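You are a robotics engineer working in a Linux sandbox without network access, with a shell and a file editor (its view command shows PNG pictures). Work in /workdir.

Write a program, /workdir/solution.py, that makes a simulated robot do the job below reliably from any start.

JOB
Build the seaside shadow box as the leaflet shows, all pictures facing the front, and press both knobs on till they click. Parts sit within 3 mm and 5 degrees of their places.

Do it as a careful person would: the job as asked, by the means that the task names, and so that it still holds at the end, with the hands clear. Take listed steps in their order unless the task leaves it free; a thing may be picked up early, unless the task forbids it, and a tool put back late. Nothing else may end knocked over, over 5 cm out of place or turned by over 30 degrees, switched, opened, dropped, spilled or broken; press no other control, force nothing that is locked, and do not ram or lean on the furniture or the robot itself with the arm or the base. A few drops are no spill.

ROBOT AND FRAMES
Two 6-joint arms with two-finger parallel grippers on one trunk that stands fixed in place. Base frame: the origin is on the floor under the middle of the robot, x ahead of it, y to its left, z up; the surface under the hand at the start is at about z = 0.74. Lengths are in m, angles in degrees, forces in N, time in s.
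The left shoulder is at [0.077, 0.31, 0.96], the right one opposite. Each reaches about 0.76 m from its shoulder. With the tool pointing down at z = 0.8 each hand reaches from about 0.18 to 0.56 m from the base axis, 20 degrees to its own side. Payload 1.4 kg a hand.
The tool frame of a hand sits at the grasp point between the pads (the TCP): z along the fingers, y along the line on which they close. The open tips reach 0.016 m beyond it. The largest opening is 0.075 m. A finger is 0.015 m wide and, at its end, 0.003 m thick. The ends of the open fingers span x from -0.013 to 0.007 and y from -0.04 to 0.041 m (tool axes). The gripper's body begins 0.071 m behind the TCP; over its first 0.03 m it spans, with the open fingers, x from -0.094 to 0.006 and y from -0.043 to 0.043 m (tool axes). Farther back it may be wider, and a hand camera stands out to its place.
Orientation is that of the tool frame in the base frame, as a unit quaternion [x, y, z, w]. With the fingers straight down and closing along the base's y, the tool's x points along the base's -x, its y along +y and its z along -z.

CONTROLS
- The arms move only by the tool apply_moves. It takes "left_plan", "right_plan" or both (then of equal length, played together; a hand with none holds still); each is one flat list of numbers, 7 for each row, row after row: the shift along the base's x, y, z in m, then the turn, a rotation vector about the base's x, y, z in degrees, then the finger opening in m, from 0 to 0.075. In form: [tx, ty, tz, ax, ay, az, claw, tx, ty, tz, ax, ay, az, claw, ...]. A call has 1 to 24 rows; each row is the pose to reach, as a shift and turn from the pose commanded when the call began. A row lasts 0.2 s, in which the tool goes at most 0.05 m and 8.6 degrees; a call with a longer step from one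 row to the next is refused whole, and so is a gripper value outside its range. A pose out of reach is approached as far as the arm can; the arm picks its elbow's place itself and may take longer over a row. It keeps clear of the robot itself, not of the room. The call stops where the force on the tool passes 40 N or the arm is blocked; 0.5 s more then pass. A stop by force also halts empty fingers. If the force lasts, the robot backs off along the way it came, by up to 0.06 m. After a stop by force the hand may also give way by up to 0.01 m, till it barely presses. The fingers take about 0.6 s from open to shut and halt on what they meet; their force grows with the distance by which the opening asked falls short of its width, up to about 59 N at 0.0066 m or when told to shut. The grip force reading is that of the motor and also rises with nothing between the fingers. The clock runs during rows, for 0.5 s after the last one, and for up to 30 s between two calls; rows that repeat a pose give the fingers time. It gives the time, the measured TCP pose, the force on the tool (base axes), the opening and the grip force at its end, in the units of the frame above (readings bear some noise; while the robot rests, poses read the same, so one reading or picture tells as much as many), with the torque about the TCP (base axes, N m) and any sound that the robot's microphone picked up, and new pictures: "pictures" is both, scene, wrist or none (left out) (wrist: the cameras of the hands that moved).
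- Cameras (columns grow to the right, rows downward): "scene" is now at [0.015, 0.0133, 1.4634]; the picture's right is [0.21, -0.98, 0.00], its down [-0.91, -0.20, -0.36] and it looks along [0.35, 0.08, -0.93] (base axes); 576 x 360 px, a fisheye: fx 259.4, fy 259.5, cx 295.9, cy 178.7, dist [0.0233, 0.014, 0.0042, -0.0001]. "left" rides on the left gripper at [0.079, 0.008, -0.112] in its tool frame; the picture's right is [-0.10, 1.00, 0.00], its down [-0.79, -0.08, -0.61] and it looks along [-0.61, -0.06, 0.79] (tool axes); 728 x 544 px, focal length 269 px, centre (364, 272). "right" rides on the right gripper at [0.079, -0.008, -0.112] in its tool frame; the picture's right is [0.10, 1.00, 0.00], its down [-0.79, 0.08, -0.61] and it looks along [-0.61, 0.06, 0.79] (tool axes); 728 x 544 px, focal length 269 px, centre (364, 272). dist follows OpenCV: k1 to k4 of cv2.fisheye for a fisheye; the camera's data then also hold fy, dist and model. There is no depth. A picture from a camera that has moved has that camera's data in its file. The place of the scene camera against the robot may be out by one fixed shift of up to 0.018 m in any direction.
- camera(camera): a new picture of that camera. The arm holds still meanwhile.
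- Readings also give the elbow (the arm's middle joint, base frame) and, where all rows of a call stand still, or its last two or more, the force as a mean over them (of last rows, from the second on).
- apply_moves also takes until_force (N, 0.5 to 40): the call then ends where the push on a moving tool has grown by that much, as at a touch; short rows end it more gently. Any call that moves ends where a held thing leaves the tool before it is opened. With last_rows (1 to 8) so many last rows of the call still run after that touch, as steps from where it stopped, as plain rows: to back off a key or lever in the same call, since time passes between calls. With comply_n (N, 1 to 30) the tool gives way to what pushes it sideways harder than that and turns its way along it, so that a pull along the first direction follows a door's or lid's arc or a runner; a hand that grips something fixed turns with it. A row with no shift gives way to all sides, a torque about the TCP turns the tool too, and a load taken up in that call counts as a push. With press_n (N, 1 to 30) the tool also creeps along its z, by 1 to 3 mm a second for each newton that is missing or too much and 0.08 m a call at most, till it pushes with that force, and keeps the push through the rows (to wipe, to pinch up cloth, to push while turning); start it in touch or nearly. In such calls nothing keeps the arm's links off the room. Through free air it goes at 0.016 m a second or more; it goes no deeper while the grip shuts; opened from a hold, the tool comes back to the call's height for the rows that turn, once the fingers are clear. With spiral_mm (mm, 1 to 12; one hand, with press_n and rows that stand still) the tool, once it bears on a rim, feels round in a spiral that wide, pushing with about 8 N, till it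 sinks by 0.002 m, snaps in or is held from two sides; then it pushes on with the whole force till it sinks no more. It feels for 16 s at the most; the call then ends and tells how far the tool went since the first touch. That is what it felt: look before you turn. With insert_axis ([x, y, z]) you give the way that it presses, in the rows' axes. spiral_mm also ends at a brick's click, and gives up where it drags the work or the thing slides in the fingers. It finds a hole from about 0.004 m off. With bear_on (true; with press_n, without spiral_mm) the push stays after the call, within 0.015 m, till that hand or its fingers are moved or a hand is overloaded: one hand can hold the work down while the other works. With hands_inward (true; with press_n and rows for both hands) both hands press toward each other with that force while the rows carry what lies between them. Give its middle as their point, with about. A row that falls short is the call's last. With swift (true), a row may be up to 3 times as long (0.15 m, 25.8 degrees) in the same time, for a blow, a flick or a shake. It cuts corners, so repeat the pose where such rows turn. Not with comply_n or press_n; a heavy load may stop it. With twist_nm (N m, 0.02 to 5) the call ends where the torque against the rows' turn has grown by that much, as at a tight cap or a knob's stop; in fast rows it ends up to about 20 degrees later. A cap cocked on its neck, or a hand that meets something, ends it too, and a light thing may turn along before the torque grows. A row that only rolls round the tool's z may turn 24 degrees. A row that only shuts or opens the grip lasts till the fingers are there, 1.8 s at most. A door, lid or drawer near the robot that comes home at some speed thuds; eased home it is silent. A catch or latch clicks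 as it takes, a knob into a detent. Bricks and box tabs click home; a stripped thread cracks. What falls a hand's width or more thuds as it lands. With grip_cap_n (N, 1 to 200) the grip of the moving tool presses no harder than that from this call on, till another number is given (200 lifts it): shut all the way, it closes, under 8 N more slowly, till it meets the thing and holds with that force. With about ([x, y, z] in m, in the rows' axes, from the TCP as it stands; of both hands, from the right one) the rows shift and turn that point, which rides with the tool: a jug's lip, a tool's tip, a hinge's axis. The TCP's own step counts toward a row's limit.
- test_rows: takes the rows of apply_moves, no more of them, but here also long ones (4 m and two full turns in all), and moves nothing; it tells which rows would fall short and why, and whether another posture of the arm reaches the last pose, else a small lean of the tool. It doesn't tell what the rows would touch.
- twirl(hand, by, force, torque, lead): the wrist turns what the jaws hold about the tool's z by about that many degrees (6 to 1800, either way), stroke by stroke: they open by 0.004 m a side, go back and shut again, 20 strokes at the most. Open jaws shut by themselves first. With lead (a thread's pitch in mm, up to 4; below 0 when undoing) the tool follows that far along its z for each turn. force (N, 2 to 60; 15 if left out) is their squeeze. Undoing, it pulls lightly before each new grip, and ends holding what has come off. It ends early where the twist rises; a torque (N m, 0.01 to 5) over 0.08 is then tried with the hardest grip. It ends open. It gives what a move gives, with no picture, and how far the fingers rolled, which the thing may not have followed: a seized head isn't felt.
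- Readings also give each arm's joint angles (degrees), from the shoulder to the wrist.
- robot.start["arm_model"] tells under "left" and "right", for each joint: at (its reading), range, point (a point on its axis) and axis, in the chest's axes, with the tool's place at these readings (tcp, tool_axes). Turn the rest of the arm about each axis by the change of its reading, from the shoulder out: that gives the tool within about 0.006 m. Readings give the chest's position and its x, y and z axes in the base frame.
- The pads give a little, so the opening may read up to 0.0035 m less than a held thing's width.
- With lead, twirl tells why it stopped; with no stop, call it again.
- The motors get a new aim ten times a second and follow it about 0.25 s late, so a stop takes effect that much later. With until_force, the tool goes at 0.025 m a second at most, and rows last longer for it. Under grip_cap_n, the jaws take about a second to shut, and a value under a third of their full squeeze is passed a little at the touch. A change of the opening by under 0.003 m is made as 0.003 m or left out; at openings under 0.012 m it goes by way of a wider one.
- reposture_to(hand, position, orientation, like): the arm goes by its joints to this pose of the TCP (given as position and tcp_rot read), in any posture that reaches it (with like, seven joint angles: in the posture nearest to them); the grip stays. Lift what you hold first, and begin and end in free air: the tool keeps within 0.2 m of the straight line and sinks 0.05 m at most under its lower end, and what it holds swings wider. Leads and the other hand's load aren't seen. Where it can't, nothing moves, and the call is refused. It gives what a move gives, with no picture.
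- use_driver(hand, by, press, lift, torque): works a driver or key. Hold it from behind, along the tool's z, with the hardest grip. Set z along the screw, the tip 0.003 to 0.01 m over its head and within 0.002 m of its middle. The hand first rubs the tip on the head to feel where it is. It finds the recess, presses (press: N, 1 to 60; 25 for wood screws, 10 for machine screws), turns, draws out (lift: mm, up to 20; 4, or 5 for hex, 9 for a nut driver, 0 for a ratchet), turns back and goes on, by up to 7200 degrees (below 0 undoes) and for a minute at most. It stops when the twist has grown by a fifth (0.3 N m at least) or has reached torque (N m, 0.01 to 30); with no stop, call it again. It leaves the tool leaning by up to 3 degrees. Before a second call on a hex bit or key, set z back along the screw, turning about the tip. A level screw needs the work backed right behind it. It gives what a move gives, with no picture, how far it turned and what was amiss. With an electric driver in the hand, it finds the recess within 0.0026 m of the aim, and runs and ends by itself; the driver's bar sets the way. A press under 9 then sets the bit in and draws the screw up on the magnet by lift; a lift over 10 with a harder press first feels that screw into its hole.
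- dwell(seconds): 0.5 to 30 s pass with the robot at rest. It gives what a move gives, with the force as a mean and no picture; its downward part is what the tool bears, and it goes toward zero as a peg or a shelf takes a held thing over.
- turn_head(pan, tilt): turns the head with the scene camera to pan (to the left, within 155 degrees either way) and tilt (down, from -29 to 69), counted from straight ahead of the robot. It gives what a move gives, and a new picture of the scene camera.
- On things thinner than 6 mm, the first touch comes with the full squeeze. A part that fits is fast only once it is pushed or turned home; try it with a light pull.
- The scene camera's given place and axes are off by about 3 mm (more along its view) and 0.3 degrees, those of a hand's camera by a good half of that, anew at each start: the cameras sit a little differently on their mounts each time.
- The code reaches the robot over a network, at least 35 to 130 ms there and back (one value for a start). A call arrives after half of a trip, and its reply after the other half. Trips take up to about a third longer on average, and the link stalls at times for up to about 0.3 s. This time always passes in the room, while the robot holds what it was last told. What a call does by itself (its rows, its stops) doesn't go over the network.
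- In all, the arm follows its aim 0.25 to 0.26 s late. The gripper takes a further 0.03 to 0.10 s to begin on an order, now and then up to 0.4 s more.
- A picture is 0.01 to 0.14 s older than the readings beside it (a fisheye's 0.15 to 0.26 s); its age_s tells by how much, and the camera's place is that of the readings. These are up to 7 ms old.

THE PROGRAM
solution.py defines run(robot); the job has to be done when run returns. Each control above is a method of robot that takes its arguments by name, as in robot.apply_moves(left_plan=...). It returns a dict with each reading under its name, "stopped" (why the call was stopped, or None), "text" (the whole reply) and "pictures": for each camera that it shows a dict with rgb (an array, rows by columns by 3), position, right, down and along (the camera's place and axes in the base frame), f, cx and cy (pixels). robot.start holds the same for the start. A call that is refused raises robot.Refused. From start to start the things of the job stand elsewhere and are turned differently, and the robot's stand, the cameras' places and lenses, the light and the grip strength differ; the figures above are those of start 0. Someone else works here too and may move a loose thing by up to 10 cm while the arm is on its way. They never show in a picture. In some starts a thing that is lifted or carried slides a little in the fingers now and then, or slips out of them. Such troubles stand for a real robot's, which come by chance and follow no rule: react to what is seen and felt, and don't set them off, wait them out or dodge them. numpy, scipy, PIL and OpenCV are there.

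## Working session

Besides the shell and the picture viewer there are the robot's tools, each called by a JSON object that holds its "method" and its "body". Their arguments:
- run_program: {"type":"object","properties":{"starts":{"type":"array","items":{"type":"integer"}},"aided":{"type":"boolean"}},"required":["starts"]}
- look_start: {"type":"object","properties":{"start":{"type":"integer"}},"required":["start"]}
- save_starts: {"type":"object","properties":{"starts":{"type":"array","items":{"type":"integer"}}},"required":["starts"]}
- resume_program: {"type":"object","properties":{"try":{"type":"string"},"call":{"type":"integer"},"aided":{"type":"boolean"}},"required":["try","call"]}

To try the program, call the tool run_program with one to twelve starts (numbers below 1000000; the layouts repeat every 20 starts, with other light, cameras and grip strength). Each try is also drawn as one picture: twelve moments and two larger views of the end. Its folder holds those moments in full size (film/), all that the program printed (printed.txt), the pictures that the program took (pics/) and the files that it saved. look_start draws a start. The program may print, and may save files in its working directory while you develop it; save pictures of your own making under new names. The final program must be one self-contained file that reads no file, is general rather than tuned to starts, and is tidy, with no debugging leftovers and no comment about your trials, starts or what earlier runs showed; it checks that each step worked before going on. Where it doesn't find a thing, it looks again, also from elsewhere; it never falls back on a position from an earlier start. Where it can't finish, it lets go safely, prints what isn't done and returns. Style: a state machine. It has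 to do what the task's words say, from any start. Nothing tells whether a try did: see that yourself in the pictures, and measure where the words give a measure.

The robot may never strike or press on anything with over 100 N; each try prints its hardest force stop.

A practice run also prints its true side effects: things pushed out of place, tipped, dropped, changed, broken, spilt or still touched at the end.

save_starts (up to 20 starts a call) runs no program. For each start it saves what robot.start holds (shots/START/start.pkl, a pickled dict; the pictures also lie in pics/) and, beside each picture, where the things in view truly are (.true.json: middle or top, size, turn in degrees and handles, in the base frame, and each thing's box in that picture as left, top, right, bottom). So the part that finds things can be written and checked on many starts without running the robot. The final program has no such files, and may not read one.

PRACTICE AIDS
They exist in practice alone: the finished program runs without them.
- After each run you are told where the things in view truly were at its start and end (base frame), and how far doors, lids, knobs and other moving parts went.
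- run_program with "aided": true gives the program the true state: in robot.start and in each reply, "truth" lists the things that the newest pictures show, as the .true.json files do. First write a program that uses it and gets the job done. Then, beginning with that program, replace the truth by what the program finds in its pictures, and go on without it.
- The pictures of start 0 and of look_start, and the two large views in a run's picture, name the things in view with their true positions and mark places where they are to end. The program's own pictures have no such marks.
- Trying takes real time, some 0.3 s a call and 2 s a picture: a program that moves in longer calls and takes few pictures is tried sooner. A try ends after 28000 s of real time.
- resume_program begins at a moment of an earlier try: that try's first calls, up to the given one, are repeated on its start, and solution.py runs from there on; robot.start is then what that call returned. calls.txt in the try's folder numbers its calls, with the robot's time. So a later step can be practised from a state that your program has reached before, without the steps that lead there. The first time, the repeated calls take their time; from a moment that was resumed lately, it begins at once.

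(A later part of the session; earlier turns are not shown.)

```bash
cd /workdir && cat src/80_job.py; cat dev/dbg.py; cat dev/sm.sh
```

```text
# ---------------------------------------------------------------------------
# The job, as a state machine: each state does one step and returns the next
# ---------------------------------------------------------------------------
class Job(Crew):
    """Builds the parts in, one after the other."""
    PECKS = ((0, 0), (0, 0), (0, 1.2), (0, -1.2), (2, 0), (-2, 0))
    MOST_STATES, MOST_TROUBLES, MOST_LEAN, CAGE = 60, 5, 3 * MM, 2.2 * MM

    def __init__(self, robot):
        super().__init__(robot)
        self.todo, self.borrowed, self.eyes, self.pinched = list(self.kit.parts), {}, [], []
        self.states = self.troubles = self.misses = self.clicks = self.shifts = 0
        self.part = self.grip = self.lift = self.fitting = self.mover = self.goal = None
        self.stand, self.shaken = np.eye(4), False

    def run(self):
        state = self.survey
        while state is not None:
            self.states += 1
            try:
                state = state()
            except (Trouble, self.robot.Refused) as trouble:
                print(f"Trouble: {trouble}.")
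                self.troubles += 1
                state = self.recover if self.troubles <= self.MOST_TROUBLES + 2 else self.give_up

    def spent(self):
        """Whether the present part has taken too many steps, or has given too much trouble."""
        return self.states > self.MOST_STATES or self.troubles > self.MOST_TROUBLES

    def clicked(self):
        """Whether a click has been heard since the present part was picked up."""
        return self.fitting.arm.clicks > self.clicks

    def leaning(self):
        """The cutouts that lean in their sockets."""
        return [part for part in self.kit.cutouts
                if part not in self.todo and part.height * np.radians(tilt(part.local)) > self.MOST_LEAN]

    def survey(self):
        """Finds everything with the scene camera; what stays hidden is sought with the hands' cameras."""
        kit = self.kit
        self.park(*self.arms.values())
        known = [thing for thing in kit.things() if thing.parent is None and thing is not kit.leaflet]
        for view in self.views():
            if known:
                for thing in known:
                    self.belief.loosen(thing, flat(2, 0.1 if thing in kit.knobs else 1))
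                matches = self.study(view, known[0])
                kit.unknown += [thing for thing in known if not matches[thing].seen]
                known = []
            kit.seek_unknown(view)
            if not kit.unknown:
                return self.choose if self.plan.homes else self.calibrate
        raise Trouble("not in sight: " + ", ".join(thing.name for thing in kit.unknown))

    def calibrate(self):
        """Each hand looks at its board and at the box, which tells how its joints are off."""
        boards = self.kit.boards
        for arm in reversed(self.arms.values()):
            self.park(self.other(arm))
            for thing in (boards[arm.side], self.kit.box):
                if self.visit(arm, self.plan.overlooks(arm, thing.pose()[:3, 3])):
                    self.find_fingers(arm, self.sight(arm, thing))
        self.plan.homes = {board: board.pose() for board in boards.values()}
        return self.choose

    def choose(self):
        """Decides what has to be done before the next part can be built in."""
        if self.held():
            part = self.held()
            fits = np.isfinite(self.plan.seat_option(part, part.local, BRUSH)[0])
            return self.put_back if self.spent() or self.misses > 1 else self.carry if fits else self.make_way
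        if self.spent():
            return self.give_up
        if not self.todo:
            return self.tidy
        if any(self.pinched.count(part) < 3 for part in self.leaning()):
            return self.straighten
        if self.shifts < 5 and not within(self.kit.box.pose(), self.stand, 0.015, 8):
            return self.arrange
        if self.shaken and self.todo[0] in (self.kit.parts[len(self.kit.cutouts)], self.kit.lid):
            return self.review
        return self.prepare

    def arrange(self):
        """Sends the box to where all the remaining parts can be built in, unless it stands well enough."""
        box = self.kit.box
        inertia = 3 + 2 * self.shifts + len(self.kit.with_riders(box))
        self.stand, self.mover, self.goal = box.pose(), box, self.plan.box_goal(self.todo, inertia)
        if self.goal is None:
            return self.choose
        self.shifts += 1
        return self.drag

    def prepare(self):
        """Chooses the grip for the next part. Its board is drawn nearer first if it is hard to reach."""
        part = self.part = self.todo[0]
        if np.isinf(self.plan.pick_costs(part, 6.5).min()):
            self.mover, self.goal = part.board, self.plan.board_goal(part.board, self.todo)
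            if self.goal is not None:
                return self.drag
            if np.isinf(self.plan.pick_costs(part).min()):
                raise Trouble(f"the {part.name} cannot be reached")
        choice = self.plan.grip_for(part)
        if choice is None:
            return self.make_way
        self.grip, self.lift = choice
        return self.pick

    def make_way(self):
        """Sends the box to another place, since the next part cannot be built in where it stands."""
        self.mover, self.goal = self.kit.box, self.plan.box_goal(self.todo)
        if self.goal is not None:
            return self.drag
        if self.held():
            return self.put_back
        raise Trouble(f"there is no place for the box at which the {self.todo[0].name} goes in")

    def drag(self):
        """Slides the box or a board over the table toward its goal."""
        thing, belief = self.mover, self.belief
        passengers = [part for part in self.kit.loose() if self.kit.lies_on(thing, part.pose()[:3, 3])]
        if thing is self.kit.box:
            self.shaken = True
        else:
            self.borrowed.setdefault(thing, thing.pose())
        with belief.riding(passengers, thing):
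            haul = self.plan.haul(thing, self.plan.track(thing, self.goal))
            if haul is None:
                raise Trouble(f"the {thing.name} cannot be gripped")
            arm, grip, thickness, count = haul
            self.park(self.other(arm))
            if not self.take_hold(arm, thing, grip, 0.035, thickness, thickness + PICK_GAP):
                return self.choose
            track, held = self.plan.track(thing, self.goal)[:count], inverse(thing.pose()) @ arm.pose()
            try:
                arm.tow(track, held, thing.mesh.footprint())
            finally:
                belief.put(thing, None, levelled(arm.pose() @ inverse(held)), flat(6, 4))
        arm.jaws(thickness + PICK_GAP)
        arm.rise(0.035)
        self.sight(arm, thing)
        return self.choose

    def pick(self):
        """Takes a part and lifts it clear. One that already stands in its seat is only set right."""
        part, kit = self.part, self.kit
        arm, base = self.arms[part.side], part.parent
        opening = self.plan.opening(part, part.pose() @ self.grip, self.lift)
        if not self.take_hold(arm, part, self.grip, self.lift, part.thickness, opening):
            return self.choose
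        if base is None:
            part.holder = inverse(part.board.pose()) @ part.pose()
        if base is kit.box:
            seat = min((part.seat @ turned for turned in part.turns), key=lambda T: gap(T, part.local)[1])
            self.fitting, self.eyes = Fitting(arm, part, base, seat, part.entry, self.lift), [arm]
        self.todo, self.misses = [part] + [other for other in self.todo if other is not part], 0
        self.belief.attach(part, arm.tool)
        self.loosen_in_hand(part, (0.3, 3, 0.3), (3, 0.5, 3))
        centred = sigmas(0.15, (2, 0, 3) if part in kit.knobs else (1, 0, 0.2))
        self.belief.steer(part, inverse(self.grip), inverse(part.local) @ shift(*PINCH), slice(1, 6, 2), centred)
        if base is kit.box:
            return self.insert
        self.clicks = arm.clicks
        arm.rise(part.depth + 0.018, pace=0.004)
        self.belief.loosen(part.board, flat(1, 0.5))
        self.check_grip(arm, part)
        return self.choose

    def check_grip(self, arm, part):
        if not arm.holds(part.thickness):
            raise Trouble(f"the {part.name} has slipped out of the fingers")

    def carry(self):
        """Brings the part above its seat."""
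        part = self.held()
        arm = self.arms[part.side]
        _, seat, hover = self.plan.seat_option(part, part.local, BRUSH)
        fitting = self.fitting = Fitting(arm, part, self.kit.box, seat, part.entry, hover)
        heights = np.arange(hover, (PIN_TOP + 14) * MM - seat[2, 3], 0.005)
        fitting.hover = max([z for z in heights if arm.solve(fitting.aim(z))[1] > 4], default=hover)
        if self.hover_over(fitting) and np.isfinite(self.plan.seat_option(part, part.local, BRUSH)[0]):
            return self.insert
        return self.choose

    def put_back(self):
        """Brings the part above the place from which it was taken."""
        part = self.held()
        self.fitting = Fitting(self.arms[part.side], part, part.board, part.holder, part.depth, part.depth + 0.03)
        return self.insert if self.hover_over(self.fitting) or self.hover_over(self.fitting) else self.give_up

    def hover_over(self, fitting):
        """Takes the part to where its way down starts and sees how it is held. Tells whether that place still holds."""
        arm, part = fitting.arm, fitting.part
        aimed = fitting.aim(fitting.hover)
        self.travel(arm, shift(z=0.004) @ aimed)
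        self.check_grip(arm, part)
        self.sight(arm, fitting.base)
        if not within(fitting.aim(fitting.hover), aimed, 0.015, 6):
            return False
        aside = 0.3 if part in self.kit.knobs else 1.5
        self.loosen_in_hand(part, (aside, 0.05, aside), (0.3, 4, 0.1))
        self.belief.loosen(part, sigmas((0, 0, 4), 0))
        self.eyes = [self.other(arm), arm]
        if not (part.upright and self.post_watcher(fitting)):
            self.eyes = [arm]
            self.park(self.other(arm))
            self.check(fitting, self.eyes)
        return within(fitting.aim(fitting.hover), aimed, 0.015, 6)

    def insert(self):
        """Lines the part up just above its socket, grooves or pins, and lowers it home."""
        fitting = self.fitting
        arm, part = fitting.arm, fitting.part
        for offset in self.PECKS:
            if not fitting.engaged():
                fitting.approach()
                for _ in range(3):
                    arm.settle(fitting.aim(fitting.entry + 5 * MM), fitting.foot(), sigmas((2, 2, 2.5), 1.5), 3)
                    error = fitting.errors()
                    self.check_grip(arm, part)
                    self.check(fitting, self.eyes)
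                    if np.abs(fitting.errors() - error).max() < 3 * MM:
                        break
                fitting.enter(offset)
            fitting.lower(offset)
            self.check_grip(arm, part)
            if fitting.guided() and fitting.height() < 0.02:
                return self.release
            self.belief.loosen(fitting.base, flat(1, 0.5))
            self.loosen_in_hand(part, (0.5, 0.1, 0.5), (0.7, 1.5, 0.2))
            self.check(fitting, self.eyes)
            if fitting.seated():
                return self.press if part in self.kit.knobs and fitting.base is self.kit.box else self.release
        if fitting.engaged():
            return self.release
        self.misses += 1
        raise Trouble(f"the {part.name} does not go in")

    def press(self):
        """Presses the held knob on. Without a click it is let go only if it is well down on its pin."""
        fitting = self.fitting
        self.bear_down(fitting.arm.pose(), fitting.foot())
        if not self.clicked() and fitting.height() > 2.5 * MM:
            fitting.approach()
            self.misses += 1
            raise Trouble(f"the {fitting.part.name} has not gone onto its pin")
        return self.release

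    def poke(self):
        """Presses a knob that has not clicked yet with the closed fingertips."""
        arm, knob = self.fitting.arm, self.fitting.part
        hand = pose(matrix=arm.pose()[:3, :3]) @ shift(*-PINCH)

        def above(height):
            return shift(*apply(knob.pose(), (0, 0, knob.height + height))) @ hand

        arm.jaws(0.0)
        for height in (7 * MM, 3 * MM):
            self.check(self.fitting, [arm])
            arm.settle(above(height), PINCH, sigmas(1, 1.5), 4)
        self.bear_down(above(0), PINCH)
        arm.rise(0.02, pace=0.006)
        arm.jaws(knob.thickness + PICK_GAP)
        if not self.clicked():
            raise Trouble(f"the {knob.name} does not click")
        return self.inspect

    def bear_down(self, goal, point):
        """Presses harder and harder until there is a click."""
        arm = self.fitting.arm
        for newtons in (3, 8, 13, 18, 22, 26):
            if not self.clicked():
                arm.push(goal, point, newtons)
        arm.push(goal, point, 1)
        arm.relax()

    def release(self):
        """Lets go of the part and draws back. A cutout is first guided upright between barely opened fingers."""
        fitting = self.fitting
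        arm, part, height = fitting.arm, fitting.part, max(fitting.height(), 0)
        lift = max(self.lift, fitting.hover if fitting.entry < 0.02 else 0)
        if part in self.kit.cutouts:
            fitting.square()
            arm.jaws(part.thickness + self.CAGE)
            self.look(arm, fitting.base, part)
            arm.settle(fitting.aim(0), PINCH, sigmas((3, 0.5, 3), 3), 3)
        arm.jaws(self.plan.opening(part, arm.pose(), lift))
        self.belief.put(part, fitting.base, shift(z=height / 2) @ fitting.seat,
                        sigmas((0.5, 0.5, 1.5 + height / MM / 2), (1.5, 1, 0.7)))
        self.belief.loosen(fitting.base, flat(1, 0.5))
        self.shaken = True
        arm.rise(lift, pace=0.006)
        return self.inspect

    def inspect(self):
        """Checks that the part sits in its place."""
        fitting, kit = self.fitting, self.kit
        part = fitting.part
        if part in kit.knobs and self.clicked():
            return self.tick_off(fitting.seat)
        matches = self.check(fitting, self.eyes)
        if any(match.missing for match in matches) and not any(match.clear for match in matches):
            self.belief.loosen(part, sigmas((1, 1, 10), (2, 3, 1)))
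            if not any(match.seen for match in self.check(fitting, self.eyes)):
                if part in kit.knobs:
                    self.belief.attach(part, None)
                    kit.unknown.append(part)
                raise Trouble(f"the {part.name} is not seen in its place")
        if fitting.base is not kit.box:
            if not part.upright:
                self.belief.attach(part, None)
            return self.choose
        if part in kit.knobs and fitting.engaged():
            return self.poke
        lean = np.degrees(rotation_vector(inverse(fitting.seat) @ part.local)[0]) if part in kit.cutouts else 0
        standing = fitting.seat @ turn("x", np.clip(lean, -5, 5))
        if not within(part.local, standing, 2.5 * MM, 4):
            raise Trouble(f"the {part.name} does not sit right")
        return self.tick_off(standing)

    def tick_off(self, place):
        """The present part is done; it has this pose in the box."""
        self.belief.put(self.fitting.part, self.kit.box, place, IN_SLOT)
        self.todo.remove(self.fitting.part)
        self.states = self.troubles = 0
        return self.choose

    def review(self):
        """Looks down into the box to see which cutouts lean. The box's place is then weighed anew."""
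        arm, box = self.arms[self.todo[0].side], self.kit.box
        self.shaken, self.stand = False, np.eye(4)
        self.park(self.other(arm))
        if self.visit(arm, self.plan.overlooks(arm, box.pose()[:3, 3], 0.24, 1.0)):
            view = self.sight(arm, box)
            for cutout in self.kit.cutouts:
                self.fit_lean(view, cutout)
        return self.choose

    def straighten(self):
        """Chooses a grip with which to stand a leaning cutout upright again, if the fingers can get at it."""
        self.part = min(self.leaning(), key=self.pinched.count)
        self.pinched.append(self.part)
        cost, self.grip, self.lift = min(self.plan.pick_options(self.part, grips=self.part.crowns), key=by_first)
        return self.pick if np.isfinite(cost) else self.choose

    def tidy(self):
        """Pushes back a board that was pulled far from its place, and draws the hands away."""
        for board, home in self.borrowed.items():
            if gap(board.pose(), home)[0] > 0.035:
                self.mover, self.goal = board, home
                return self.drag
        self.park(*self.arms.values())
        print("The shadow box is built, and both knobs have clicked.")
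        for part in self.leaning():
            print(f"Not done: the {part.name} still leans in its socket.")

    def recover(self):
        """Gets the hands clear after a step went wrong, so that the table can be looked over anew."""
        for arm in self.arms.values():
            part = self.load(arm)
            arm.jaws(arm.opening)
            if part and arm.holds(part.thickness):
                if self.fitting and self.fitting.part is part and self.fitting.engaged():
                    return self.give_up if self.spent() else self.insert
            else:
                self.let_go(arm)
                self.kit.unknown += [part] if part else []
            self.back_off(arm)
        return self.choose if self.spent() else self.survey

    def give_up(self):
        """Sets down what is held, draws the hands away, and tells what is not done."""
        for arm in self.free_first(self.arms.values()) * 2:
            with contextlib.suppress(Trouble, self.robot.Refused):
                if self.load(arm):
                    self.creep(arm, -0.005, lambda clearance: clearance < 4 * MM)
                self.let_go(arm)
                self.back_off(arm)
                self.park(arm)
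        print("Not done: " + (", ".join(part.name for part in self.todo) or "pushing the board back") + ".")


def run(robot):
    Job(robot).run()


# ---- development logging (not part of the final program) ----
import pickle, time, traceback
np.set_printoptions(precision=1, suppress=True, linewidth=200)
LOG = open("log.txt", "w"); SNAPS = []; CALLS = [0]; TRUTH = {}; T0 = time.time(); STATES = []
def log(*a):
    LOG.write("%4d %4.0f " % (CALLS[0], time.time() - T0) + " ".join(str(x) for x in a) + "\n"); LOG.flush()
def f3(v, k=1000, n=1): return "(" + " ".join("%.*f" % (n, x * k) for x in v) + ")"
def f6(s): return f3(s[:3]) + f3(np.degrees(s[3:]), 1)
TNAME = {"box": "shadow box frame", "surf": "surf cutout", "beach huts": "beach hut cutout", "boat": "boat cutout", "wave": "wave cutout", "pier": "pier cutout", "lighthouse": "lighthouse cutout", "big wheel": "big wheel cutout", "left side panel": "striped side panel", "right side panel": "striped side panel", "sky": "sky panel", "pane": "clear pane", "front knob": "corner knob", "back knob": "corner knob"}
def vs_truth(thing):
    c = [t for t in TRUTH.get("now", []) if t["name"] == TNAME.get(thing.name, thing.name)]
    if not c: return ""
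    k = thing.mesh.packed().corners; p = apply(thing.pose(), (k.min(0) + k.max(0)) / 2)
    t = min(c, key=lambda t: np.linalg.norm(p - t["centre"]))
    return "err" + f3(p - t["centre"], 1000, 0) + " y%.1f t%.0f/%d" % (wrap(heading(thing.pose()) - t["yaw"], 180), tilt(thing.pose()), t["tilt"])
class Spy:
    def __init__(s, robot): s.r = robot; s.start = robot.start; s.Refused = robot.Refused
    def __getattr__(s, name):
        f = getattr(s.r, name)
        def call(**k):
            rep = f(**k); CALLS[0] += 1
            if "left_contact_force" in rep: TRUTH["reply"] = {k: v for k, v in rep.items() if k != "pictures"}
            if rep.get("pictures") and "truth" in rep: TRUTH["now"] = rep["truth"]
            extra = [l for l in rep.get("text", "").split("\n") if not l.startswith(("left_", "right_", "time", "chest", "head", "left joints", "right joints", "stops so", "taken"))]
            if any(extra): log("   TEXT", extra)
            if rep.get("pictures"): TRUTH["shot"] = {c: {k: v for k, v in p.items() if k != "rgb"} for c, p in rep["pictures"].items()}
            return rep
        return call
def snapshot(job):
    b = job.belief; idx = {id(t): i for i, t in enumerate(b.things)}
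    return dict(spread=b.spread.copy(), things=[{k: (idx.get(id(v)) if k == "parent" else v) for k, v in vars(t).items() if k in ("parent", "local", "offsets", "reading", "angles", "places", "slopes")} for t in b.things],
                unknown=[idx[id(t)] for t in job.kit.unknown], eyes=[a.side for a in job.eyes], borrowed={idx[id(t)]: v for t, v in job.borrowed.items()}, holders={idx[id(p)]: p.holder for p in job.kit.parts}, fitting=job.fitting and (job.fitting.arm.side, idx[id(job.fitting.part)], idx[id(job.fitting.base)], job.fitting.seat, job.fitting.entry, job.fitting.hover), todo=[idx[id(t)] for t in job.todo], homes={idx[id(t)]: v for t, v in job.plan.homes.items()},
                arms={s: {k: v for k, v in vars(a).items() if k in ("mount", "command", "opening", "width", "sag", "friction", "clicks")} for s, a in job.arms.items()},
                job={k: v for k, v in vars(job).items() if isinstance(v, (int, float, tuple, np.ndarray, str)) or v is None}, mover=idx.get(id(job.mover)), part=idx.get(id(job.part)), pinched=[idx[id(t)] for t in job.pinched], call=CALLS[0])
def unsnap(job, s):
    b = job.belief; b.spread = s["spread"].copy()
    for t, v in zip(b.things, s["things"]):
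        vars(t).update(v); t.parent = None if v["parent"] is None else b.things[v["parent"]]
    job.eyes = [job.arms[k] for k in s["eyes"]]; job.borrowed = {b.things[i]: v for i, v in s["borrowed"].items()}
    for i, v in s["holders"].items(): b.things[i].holder = v
    f = s["fitting"]
    job.kit.unknown[:] = [b.things[i] for i in s["unknown"]]; job.todo = [b.things[i] for i in s["todo"]]
    job.plan.homes = {b.things[i]: v for i, v in s["homes"].items()}
    for k, a in job.arms.items(): vars(a).update(s["arms"][k])
    vars(job).update(s["job"]); job.mover = None if s["mover"] is None else b.things[s["mover"]]
    job.part = None if s.get("part") is None else b.things[s["part"]]; job.pinched = [b.things[i] for i in s.get("pinched", [])]
    job.fitting = f and Fitting(job.arms[f[0]], b.things[f[1]], b.things[f[2]], *f[3:])
def wrap_method(cls, name, after=None, before=None):
    f = getattr(cls, name)
    def g(self, *a, **k):
        c = before(self, *a, **k) if before else None
        r = f(self, *a, **k)
        if after: after(self, r, c, *a, **k)
        return r
    g.__name__ = name; setattr(cls, name, g)
JOB = []
def post_snap(job, view, c, *a):
    s = snapshot(job); s.update(shot=TRUTH.get("shot"), steps=[], truth=TRUTH.get("now")); SNAPS.append(s)
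wrap_method(Crew, "snap", post_snap); wrap_method(Crew, "overview", post_snap)
def relative(view, t): return inverse(view.camera.parent.pose()) @ t.pose() if view.camera.parent else t.pose()
def who(view): return "look#%d%s" % (len(SNAPS) - 1, list(SNAPS[-1]["shot"])[0][0].upper())
STUDIES = []
wrap_method(Crew, "study", lambda j, m, c, *a, **k: STUDIES.append(m))
def pre_locate(job, view, anchor, without=None):
    STUDIES.clear(); SNAPS[-1]["steps"].append(("locate", anchor.name, without and without.name)); return relative(view, anchor), view.doubt(anchor)
def post_locate(job, r, c, view, t, without=None):
    m = STUDIES[-1]
    log("  " + who(view), t.name, "" if r else "LOST", "/".join("%d:%.2f:%.2f" % (x[t].count, x[t].share, overall(x)) for x in STUDIES), "d%.1f" % c[1], f6(step_of(inverse(c[0]) @ relative(view, t))), vs_truth(t),
        "BAD:" + ",".join("%s %d:%.2f" % (o.name, x.count, x.share) for o, x in m.items() if x.missing) if any(x.missing for x in m.values()) else "")
wrap_method(Crew, "locate", post_locate, pre_locate)
def pre_spot(job, view, t):
    SNAPS[-1]["steps"].append(("spot", t.name)); return relative(view, t), view.doubt(t)
def state_of(j):
    f = j.fitting
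    return f6(step_of(inverse(f.base.pose() @ f.seat) @ f.part.pose())) if f and j.todo and f.part is j.todo[0] else ""
def post_spot(job, m, c, view, t):
    log("    spot", t.name, "%d:%.2f d%.1f" % (m.count, m.share, c[1]), f6(step_of(inverse(c[0]) @ relative(view, t))), vs_truth(t), "=>", state_of(job))
wrap_method(Crew, "spot", post_spot, pre_spot)
wrap_method(Kit, "seek", lambda s, r, c, view, thing, *a: log("  seek", thing.name, r, f3(thing.pose()[:3, 3], 1, 3), "%.0f" % heading(thing.pose()), vs_truth(thing)))
def post_settle(a, r, c, goal, point, *x, **k): log("  settle", CALLS[0] - c[0], c[1], "->", f6(a.error(goal, point)[0]))
wrap_method(Arm, "settle", post_settle, lambda a, goal, point, *x, **k: (CALLS[0], f6(a.error(goal, point)[0])))
def forces(a):
    r = TRUTH["reply"]; return "F" + f3(r.get(a.side + "_mean force", r[a.side + "_contact_force"]), 1) + " T" + f3(r[a.side + "_wrist_torque"], 1, 2)
wrap_method(Arm, "jaws", lambda a, r, c, *x, **k: log("  jaws %.1f" % (a.width * 1000), f6(step_of(inverse(c) @ a.pose())), forces(a)), lambda a, *x, **k: a.pose())
wrap_method(Arm, "push", lambda a, r, c, g, p, *x: log("   push", x, state_of(JOB[0]), forces(a)))
wrap_method(Arm, "relax", lambda a, r, c: log("   relax", state_of(JOB[0]), forces(a)))
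wrap_method(Arm, "glide", lambda a, r, c, poses, **k: log("  glide", f6(a.error(poses[-1], (0, 0, 0))[0]), "w%.1f" % (a.width * 1000), forces(a)))
wrap_method(Arm, "step_to", lambda a, r, c, *x, **k: k.get("free") is False and log("   down", state_of(JOB[0]), forces(a)))
DRIVES = []
wrap_method(Arm, "drive", lambda a, r, c, path, **k: DRIVES.append(dict(side=a.side, start=c[0], goal=path[-1], n=len(path), end=a.joints.angles, cmd=a.chain.solve(a.command)[0], sag=c[1], friction=c[2], free=k.get("free", True))), lambda a, *x, **k: (a.joints.angles, a.sag, a.friction))
wrap_method(Crew, "find_fingers", lambda j, r, c, a, v: log("  fingers", r, f6(step_of(inverse(a.mount) @ a.camera.local))))
wrap_method(Crew, "reach", lambda j, r, c, a, goal, *x: log("  reach", a.side, f3(goal[:3, 3], 1, 3), *([f6(a.error(goal, (0, 0, 0))[0]), "q", f3(a.joints.angles, 1, 0), "off", f3(a.joints.offsets, 1), "w%.1f" % (a.width * 1000)] if r else ["NO WAY"])))
wrap_method(Fitting, "lower", lambda f, r, c, o: log("  lowered", o, "h%.1f" % (f.height() * 1000)))
def pre_lean(job, view, t):
    SNAPS[-1]["steps"].append(("fit_lean", t.name))
wrap_method(Crew, "fit_lean", lambda j, r, c, v, t: log("    lean", t.name, f6(step_of(inverse(t.seat) @ t.local)), vs_truth(t)), pre_lean)
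wrap_method(Arm, "wait", lambda a, r, c: log("  wait"))
wrap_method(Arm, "tow", lambda a, r, c, track, held, sole: log("  towed", f6(step_of(inverse(track[-1]) @ a.pose() @ inverse(held)))))
def pre_state(name):
    def f(j):
        s = snapshot(j); s["state"] = name; STATES.append(s); p = j.todo[0] if j.todo else None; x = ""
        if name == "pick": x = "x%.0f lean%.0f yaw%.0f" % (apply(j.grip, PINCH)[0] * 1000, np.degrees(np.arcsin(j.grip[2, 0])), heading(j.grip))
        if name == "drag": x = "%s %s %.0f -> %s %.0f" % (j.mover.name, f3(j.mover.pose()[:2, 3], 1, 3), heading(j.mover.pose()), f3(j.goal[:2, 3], 1, 3), heading(j.goal))
        if name == "insert": x = "in hand " + f6(step_of(shift(*-PINCH) @ p.local @ j.grip @ shift(*PINCH))) + " eyes %d" % len(j.eyes)
        if name == "pick": p = j.part
        if name not in ("choose", "prepare"): log("STATE", name, p.name if p else "", x)
        if STOP_AT and (name, p.name if p else "") == STOP_AT: raise KeyboardInterrupt
    return f
STOP_AT = None; RESUME = None
for n in [n for n in "survey calibrate choose arrange prepare make_way drag pick carry put_back insert press poke release inspect review straighten tidy give_up recover".split() if hasattr(Job, n)]:
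    wrap_method(Job, n, None, pre_state(n))
_init = Trouble.__init__
def _t(self, *a): _init(self, *a); log("TROUBLE", *a)
Trouble.__init__ = _t
def run(robot):
    spy = Spy(robot)
    if RESUME:
        spy.start = pickle.loads(__import__("base64").b64decode(RESUME))["start"]
        for p in spy.start["pictures"].values(): p["rgb"] = np.zeros((544, 728, 3), np.uint8)
    job = Job(spy); JOB.append(job)
    try:
        if RESUME:
            s = pickle.loads(__import__("base64").b64decode(RESUME)); unsnap(job, s); CALLS[0] = s["call"]
            job.survey = lambda: getattr(job, s["state"])
        job.run()
    except KeyboardInterrupt: pass
    except Exception: log(traceback.format_exc()); print(traceback.format_exc()[-600:])
    finally:
        log("END todo", [p.name for p in job.todo]); print("left:", len(job.todo), "real %.0f s" % (time.time() - T0))
        pickle.dump(dict(drives=DRIVES, looks=SNAPS, states=STATES, start={k: v for k, v in spy.start.items() if k != "pictures"}), open("snaps.pkl", "wb"))
#!/bin/bash
# summary of runs: sm.sh 018
for d in runs/$1_start*; do echo "== $d"; grep -E "STATE insert|STATE drag|lowered|TROUBLE|TEXT|Traceback" $d/log.txt | awk '{ if ($3=="STATE" && $4=="insert") printf "; %s%s:", $5, ($6=="in"?"":substr($6,1,1)); else if ($3=="STATE") printf " [drag]"; else if ($3=="lowered") printf " %s", substr($NF,2); else if ($3=="TROUBLE") printf " !T@%s", $1; else if ($3=="TEXT") printf " %s", (index($0,"snap")?"snap":"txt@" $1); else printf " CRASH"}'; echo; tail -1 $d/log.txt; done
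```

```bash
cd /workdir && grep -nE "STATE|lean |TROUBLE" runs/027_start47/log.txt | cut -c1-170 | sed -n 1,200p
```

```text
1:   0    0 STATE survey surf 
11:   4   20 STATE calibrate surf 
27:  17   62 STATE arrange surf 
28:  17   69 STATE drag surf box (0.383 -0.057) 139 -> (0.320 -0.023) 38
50:  36  130 STATE arrange surf 
51:  36  133 STATE pick surf x0 lean-15 yaw180
60:  43  155 STATE carry surf 
66:  50  193 STATE insert surf in hand (1.8 -0.0 1.0)(-0.1 0.4 -0.1) eyes 2
85:  63  233 STATE release surf 
92:  67  241 STATE inspect surf 
97:  69  244 STATE pick beach huts x0 lean0 yaw180
106:  78  265 STATE carry beach huts 
112:  82  285 STATE insert beach huts in hand (0.9 0.0 -0.5)(0.4 -0.7 -0.0) eyes 2
131:  95  325 STATE release beach huts 
138:  99  333 STATE inspect beach huts 
143: 101  338 STATE pick boat x0 lean-15 yaw180
152: 108  358 STATE carry boat 
158: 112  377 STATE insert boat in hand (-1.0 0.0 0.1)(-0.2 -0.6 0.0) eyes 2
177: 126  413 STATE release boat 
184: 132  424 STATE inspect boat 
189: 134  428 STATE pick wave x0 lean0 yaw-0
198: 143  449 STATE carry wave 
204: 149  493 STATE insert wave in hand (-2.5 -0.0 0.2)(0.1 0.1 0.0) eyes 2
242: 182  615 STATE release wave 
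249: 189  628 STATE inspect wave 
254: 191  634 STATE pick pier x-12 lean0 yaw-0
263: 202  664 STATE carry pier 
269: 208  703 STATE insert pier in hand (-1.0 -0.0 0.0)(-0.1 0.2 -0.0) eyes 2
289: 225  763 STATE release pier 
296: 230  774 STATE inspect pier 
301: 232  777 STATE pick lighthouse x0 lean-15 yaw180
310: 241  795 STATE carry lighthouse 
316: 246  822 STATE insert lighthouse in hand (-1.0 0.0 -1.0)(0.4 -0.2 -0.1) eyes 2
335: 261  861 STATE release lighthouse 
342: 265  871 STATE inspect lighthouse 
347: 267  875 STATE pick big wheel x0 lean0 yaw-0
356: 274  891 STATE carry big wheel 
362: 280  922 STATE insert big wheel in hand (-1.8 0.0 -0.7)(0.2 0.5 0.1) eyes 2
380: 294  954 STATE release big wheel 
387: 300  966 STATE inspect big wheel 
392: 302  969 STATE review left side panel 
396: 306  980     lean surf (0.1 -0.0 -0.0)(0.2 0.0 -0.1) err(-2 -2 -1) y0.3 t0/0
397: 306  980     lean beach huts (-0.0 0.0 0.0)(5.0 -0.0 -0.1) err(-1 -2 -1) y0.4 t5/5
398: 306  980     lean boat (-0.0 0.0 0.0)(0.3 -0.0 -0.0) err(-2 -2 -0) y0.4 t0/0
399: 306  980     lean wave (-0.0 0.0 0.0)(4.4 -0.0 0.0) err(-1 -1 -1) y0.4 t4/4
400: 306  981     lean pier (0.1 0.0 -0.0)(0.2 0.0 0.0) err(-2 -2 -1) y-0.6 t0/0
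401: 306  981     lean lighthouse (-0.0 -0.0 -0.0)(-0.2 -0.0 0.1) err(-2 -1 -1) y0.5 t0/0
402: 306  981     lean big wheel (0.0 -0.0 -0.0)(1.7 -0.0 0.0) err(-2 -1 -1) y0.4 t2/2
403: 306  981 STATE straighten left side panel 
404: 306  981 STATE pick beach huts x0 lean0 yaw180
412: 316 1002 STATE insert beach huts in hand (0.4 -0.0 -0.6)(0.0 0.0 0.0) eyes 1
417: 318 1006 STATE release beach huts 
425: 324 1017 STATE inspect beach huts 
428: 325 1018 STATE arrange left side panel 
429: 325 1020 STATE review left side panel 
432: 329 1032     lean surf (0.1 -0.0 -0.0)(0.4 -0.0 -0.1) err(-2 -2 -1) y0.3 t0/0
433: 329 1033     lean beach huts (-0.0 0.0 0.0)(-0.1 -0.0 0.0) err(-1 -1 -1) y0.4 t0/0
434: 329 1033     lean boat (-0.0 0.0 0.0)(0.3 0.0 -0.0) err(-2 -1 -0) y0.4 t0/0
435: 329 1033     lean wave (-0.0 0.0 -0.0)(4.5 -0.0 0.1) err(-1 -1 -1) y0.5 t4/4
436: 329 1034     lean pier (0.1 0.0 -0.0)(0.1 0.0 0.0) err(-2 -1 -1) y-0.6 t0/0
437: 329 1034     lean lighthouse (-0.0 -0.0 -0.0)(-0.2 -0.0 0.1) err(-2 -1 -1) y0.5 t0/0
438: 329 1034     lean big wheel (0.0 -0.0 -0.0)(1.8 -0.0 0.0) err(-2 -1 -1) y0.4 t2/2
439: 329 1034 STATE arrange left side panel 
440: 329 1036 STATE pick left side panel x0 lean-15 yaw180
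449: 341 1058 STATE carry left side panel 
455: 346 1082 STATE insert left side panel in hand (1.3 -0.0 0.4)(0.0 -0.1 0.0) eyes 2
478: 369 1129 STATE release left side panel 
481: 371 1133 STATE inspect left side panel 
486: 373 1135 STATE straighten right side panel 
487: 373 1135 STATE pick big wheel x0 lean0 yaw-0
495: 383 1152 STATE insert big wheel in hand (-0.1 0.0 0.7)(-0.1 -0.2 -0.0) eyes 1
500: 385 1155 STATE release big wheel 
508: 392 1167 STATE inspect big wheel 
510: 393 1168     lean big wheel (0.0 -0.0 -0.0)(2.3 -0.0 -0.2) err(-2 -2 -1) y0.2 t2/2
512: 393 1168 STATE straighten right side panel 
513: 393 1168 STATE pick big wheel x0 lean0 yaw-0
521: 401 1182 STATE insert big wheel in hand (-0.7 0.0 -0.9)(-0.1 -0.3 -0.0) eyes 1
526: 403 1184 STATE release big wheel 
534: 409 1195 STATE inspect big wheel 
537: 410 1197 STATE straighten right side panel 
538: 410 1197 STATE pick big wheel x0 lean0 yaw-0
546: 421 1212 STATE insert big wheel in hand (0.4 0.0 -0.1)(-0.0 -0.2 -0.0) eyes 1
551: 423 1216 STATE release big wheel 
559: 430 1227 STATE inspect big wheel 
562: 431 1229 STATE pick right side panel x0 lean-15 yaw-0
571: 441 1256 STATE carry right side panel 
577: 447 1286 STATE insert right side panel in hand (-1.3 -0.0 -0.0)(0.0 -0.3 0.0) eyes 2
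600: 467 1332 STATE release right side panel 
603: 469 1336 STATE inspect right side panel 
608: 471 1339 STATE pick sky x0 lean-15 yaw180
617: 482 1359 STATE carry sky 
625: 490 1395 STATE insert sky in hand (-0.3 -0.0 0.2)(0.1 -0.9 -0.1) eyes 2
646: 508 1429 STATE release sky 
649: 510 1433 STATE inspect sky 
654: 512 1436 STATE pick pane x0 lean-15 yaw180
663: 520 1455 STATE carry pane 
669: 525 1477 STATE insert pane in hand (0.2 -0.0 0.8)(0.5 0.2 0.0) eyes 2
690: 541 1513 STATE release pane 
693: 543 1517 STATE inspect pane 
698: 545 1520 STATE review top frame 
702: 550 1533     lean surf (0.0 -0.0 -0.0)(0.0 0.0 -0.1) err(-1 -2 -1) y0.3 t0/0
703: 550 1533     lean beach huts (-0.0 -0.0 0.0)(-0.4 -0.0 0.0) err(-1 -1 -1) y0.5 t0/0
704: 550 1533     lean boat (-0.0 -0.0 -0.0)(-0.3 0.0 -0.1) err(-1 -1 -0) y0.4 t0/0
705: 550 1533     lean wave (-0.1 0.1 0.0)(0.4 -0.0 0.1) err(-1 -1 -0) y0.5 t0/0
706: 550 1534     lean pier (0.0 -0.0 -0.0)(-0.3 0.0 0.1) err(-2 -1 -1) y-0.4 t0/0
707: 550 1534     lean lighthouse (-0.0 0.0 0.0)(-0.1 -0.0 0.0) err(-1 -1 -1) y0.5 t0/0
708: 550 1534     lean big wheel (-0.0 -0.1 0.0)(3.6 -0.0 0.0) err(-1 -1 -1) y0.5 t4/4
709: 550 1534 STATE arrange top frame 
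710: 550 1536 STATE pick top frame x0 lean0 yaw180
721: 560 1558 STATE carry top frame 
728: 565 1585 TROUBLE the box is not in sight
729: 565 1585 STATE recover top frame 
733: 568 1597 STATE survey top frame 
735: 571 1610 STATE carry top frame 
742: 575 1634 STATE make_way top frame 
743: 575 1634 STATE put_back top frame 
748: 579 1651 STATE insert top frame in hand (-3.9 -0.0 1.6)(0.2 -20.5 -0.0) eyes 1
752: 584 1664 TROUBLE the right arm was stopped: stopped in row 9 (right hand): the force on the tool passed its limit at 42 N (the readings are from after the stop); the
753: 584 1664 STATE recover top frame 
757: 588 1677 STATE survey top frame 
759: 590 1686 STATE make_way top frame 
760: 590 1687 STATE drag top frame box (0.317 -0.018) 39 -> (0.320 -0.043) 112
782: 610 1790 STATE carry top frame 
789: 616 1818 STATE insert top frame in hand (-4.0 0.0 1.6)(0.1 -20.5 -0.0) eyes 1
807: 640 1867 STATE release top frame 
810: 642 1870 STATE inspect top frame 
813: 643 1871 STATE arrange front knob 
814: 643 1873 STATE pick front knob x0 lean0 yaw180
825: 660 1896 STATE carry front knob 
830: 664 1908 STATE insert front knob in hand (-0.8 0.0 -1.4)(-0.2 1.6 0.1) eyes 1
843: 675 1930 STATE press front knob 
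850: 680 1950 STATE release front knob 
853: 682 1953 STATE inspect front knob 
854: 682 1954 STATE pick back knob x0 lean0 yaw180
865: 695 1972 STATE carry back knob 
870: 699 1988 STATE insert back knob in hand (0.5 0.0 1.3)(-0.7 2.2 0.1) eyes 1
885: 717 2027 STATE press back knob 
892: 722 2046 STATE release back knob 
895: 724 2049 STATE inspect back knob 
896: 724 2049 STATE tidy  
```

```bash
cd /workdir && grep -nE "STATE|lean |TROUBLE" runs/027_start49/log.txt | cut -c1-170 | sed -n 20,200p
```

```text
182: 145  472 STATE inspect boat 
187: 147  475 STATE pick wave x0 lean0 yaw-0
196: 156  496 STATE carry wave 
202: 161  524 STATE insert wave in hand (0.8 -0.0 0.3)(0.4 -0.3 -0.1) eyes 2
221: 174  570 STATE release wave 
228: 178  580 STATE inspect wave 
233: 180  583 STATE pick pier x-12 lean0 yaw-0
242: 188  604 STATE carry pier 
248: 193  632 STATE insert pier in hand (0.6 0.0 -0.2)(-0.2 0.2 0.1) eyes 2
266: 209  676 STATE release pier 
273: 213  685 STATE inspect pier 
278: 215  690 STATE pick lighthouse x0 lean0 yaw180
287: 223  713 STATE carry lighthouse 
295: 231  756 STATE insert lighthouse in hand (0.4 -0.0 0.8)(-0.2 -0.6 -0.0) eyes 2
314: 243  791 STATE release lighthouse 
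321: 248  803 STATE inspect lighthouse 
326: 250  807 STATE pick big wheel x0 lean0 yaw-0
335: 262  837 STATE carry big wheel 
341: 267  862 STATE insert big wheel in hand (0.4 -0.0 1.4)(-0.1 0.0 0.0) eyes 2
358: 278  893 STATE release big wheel 
365: 282  902 STATE inspect big wheel 
370: 284  905 STATE review left side panel 
374: 289  924     lean surf (0.1 0.0 0.0)(0.5 -0.0 -0.1) err(-1 3 -1) y-0.5 t0/0
375: 289  925     lean beach huts (0.1 -0.0 0.0)(0.1 0.0 -0.1) err(-1 3 -1) y-0.4 t0/0
376: 289  925     lean boat (-0.0 -0.0 -0.0)(0.1 -0.0 -0.1) err(-2 2 -0) y-0.4 t0/0
377: 289  925     lean wave (-0.0 -0.0 0.0)(-0.7 -0.0 0.0) err(-1 2 -0) y-0.4 t1/0
378: 289  926     lean pier (-0.0 0.0 0.0)(0.1 -0.0 0.1) err(-1 3 -1) y-0.3 t0/0
379: 289  926     lean lighthouse (0.0 -0.0 0.0)(0.1 0.0 -0.0) err(-1 3 -1) y-0.4 t0/0
380: 289  926     lean big wheel (-0.0 -0.0 -0.0)(1.6 -0.0 -0.2) err(-1 2 -1) y-0.5 t2/2
381: 289  926 STATE arrange left side panel 
382: 289  930 STATE pick left side panel x0 lean-15 yaw180
391: 299  954 STATE carry left side panel 
397: 305  983 STATE insert left side panel in hand (0.6 -0.0 0.6)(-0.2 0.3 -0.0) eyes 2
418: 322 1024 STATE release left side panel 
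421: 324 1029 STATE inspect left side panel 
426: 326 1032 STATE pick right side panel x0 lean-15 yaw-0
435: 339 1056 STATE carry right side panel 
443: 346 1091 STATE insert right side panel in hand (0.5 -0.0 -0.1)(-0.0 -0.1 -0.0) eyes 2
462: 359 1115 STATE release right side panel 
465: 361 1119 STATE inspect right side panel 
470: 363 1122 STATE pick sky x0 lean-15 yaw-0
479: 374 1145 STATE carry sky 
487: 382 1187 STATE insert sky in hand (-1.1 -0.0 -0.4)(0.6 0.0 -0.2) eyes 2
507: 396 1221 STATE release sky 
510: 398 1225 STATE inspect sky 
515: 400 1228 STATE straighten pane 
516: 400 1228 STATE pick big wheel x0 lean0 yaw-0
526: 412 1253 STATE insert big wheel in hand (-0.8 0.0 1.0)(0.0 -0.2 0.0) eyes 1
531: 414 1255 STATE release big wheel 
539: 422 1269 STATE inspect big wheel 
542: 423 1271 STATE pick pane x0 lean-15 yaw-0
551: 436 1295 STATE carry pane 
559: 444 1340 STATE insert pane in hand (0.2 -0.0 -2.1)(0.0 0.4 0.1) eyes 2
581: 462 1384 STATE release pane 
584: 464 1388 STATE inspect pane 
589: 466 1392 STATE review top frame 
593: 471 1409     lean surf (0.0 -0.0 -0.0)(0.3 0.0 -0.1) err(-0 3 -1) y-0.5 t0/0
594: 471 1409     lean beach huts (0.1 0.0 -0.0)(0.2 0.0 0.0) err(-1 3 -1) y-0.4 t0/0
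595: 471 1410     lean boat (-0.0 -0.0 -0.0)(-0.0 -0.0 -0.1) err(-0 2 -0) y-0.5 t0/0
596: 471 1410     lean wave (-0.0 -0.0 -0.0)(-0.6 -0.0 -0.1) err(-1 2 -0) y-0.5 t1/0
597: 471 1410     lean pier (0.0 0.0 0.0)(0.3 0.0 0.0) err(-0 2 -1) y-0.4 t0/0
598: 471 1410     lean lighthouse (0.0 0.0 0.0)(0.0 -0.0 0.0) err(-0 2 -1) y-0.4 t0/0
599: 471 1411     lean big wheel (0.0 -0.0 0.0)(1.8 0.0 -0.0) err(-1 2 -1) y-0.5 t2/2
600: 471 1411 STATE arrange top frame 
601: 471 1413 STATE pick top frame x0 lean0 yaw180
612: 480 1437 STATE carry top frame 
617: 484 1451 STATE insert top frame in hand (0.6 0.0 -0.4)(0.1 0.1 0.0) eyes 1
634: 497 1484 STATE release top frame 
637: 499 1489 STATE inspect top frame 
640: 500 1490 STATE straighten front knob 
641: 500 1490 STATE straighten front knob 
642: 500 1491 STATE pick front knob x0 lean-15 yaw180
653: 510 1510 STATE carry front knob 
658: 514 1530 STATE insert front knob in hand (-0.1 -0.0 -1.6)(0.4 1.3 -0.4) eyes 1
673: 523 1558 STATE press front knob 
681: 529 1587 STATE release front knob 
684: 531 1590 STATE inspect front knob 
685: 531 1591 STATE pick back knob x0 lean0 yaw165
696: 542 1612 STATE carry back knob 
701: 546 1627 STATE insert back knob in hand (0.9 -0.0 -0.2)(0.1 0.2 0.0) eyes 1
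716: 557 1659 STATE press back knob 
724: 563 1682 STATE release back knob 
727: 565 1686 STATE inspect back knob 
728: 565 1686 STATE tidy  
```

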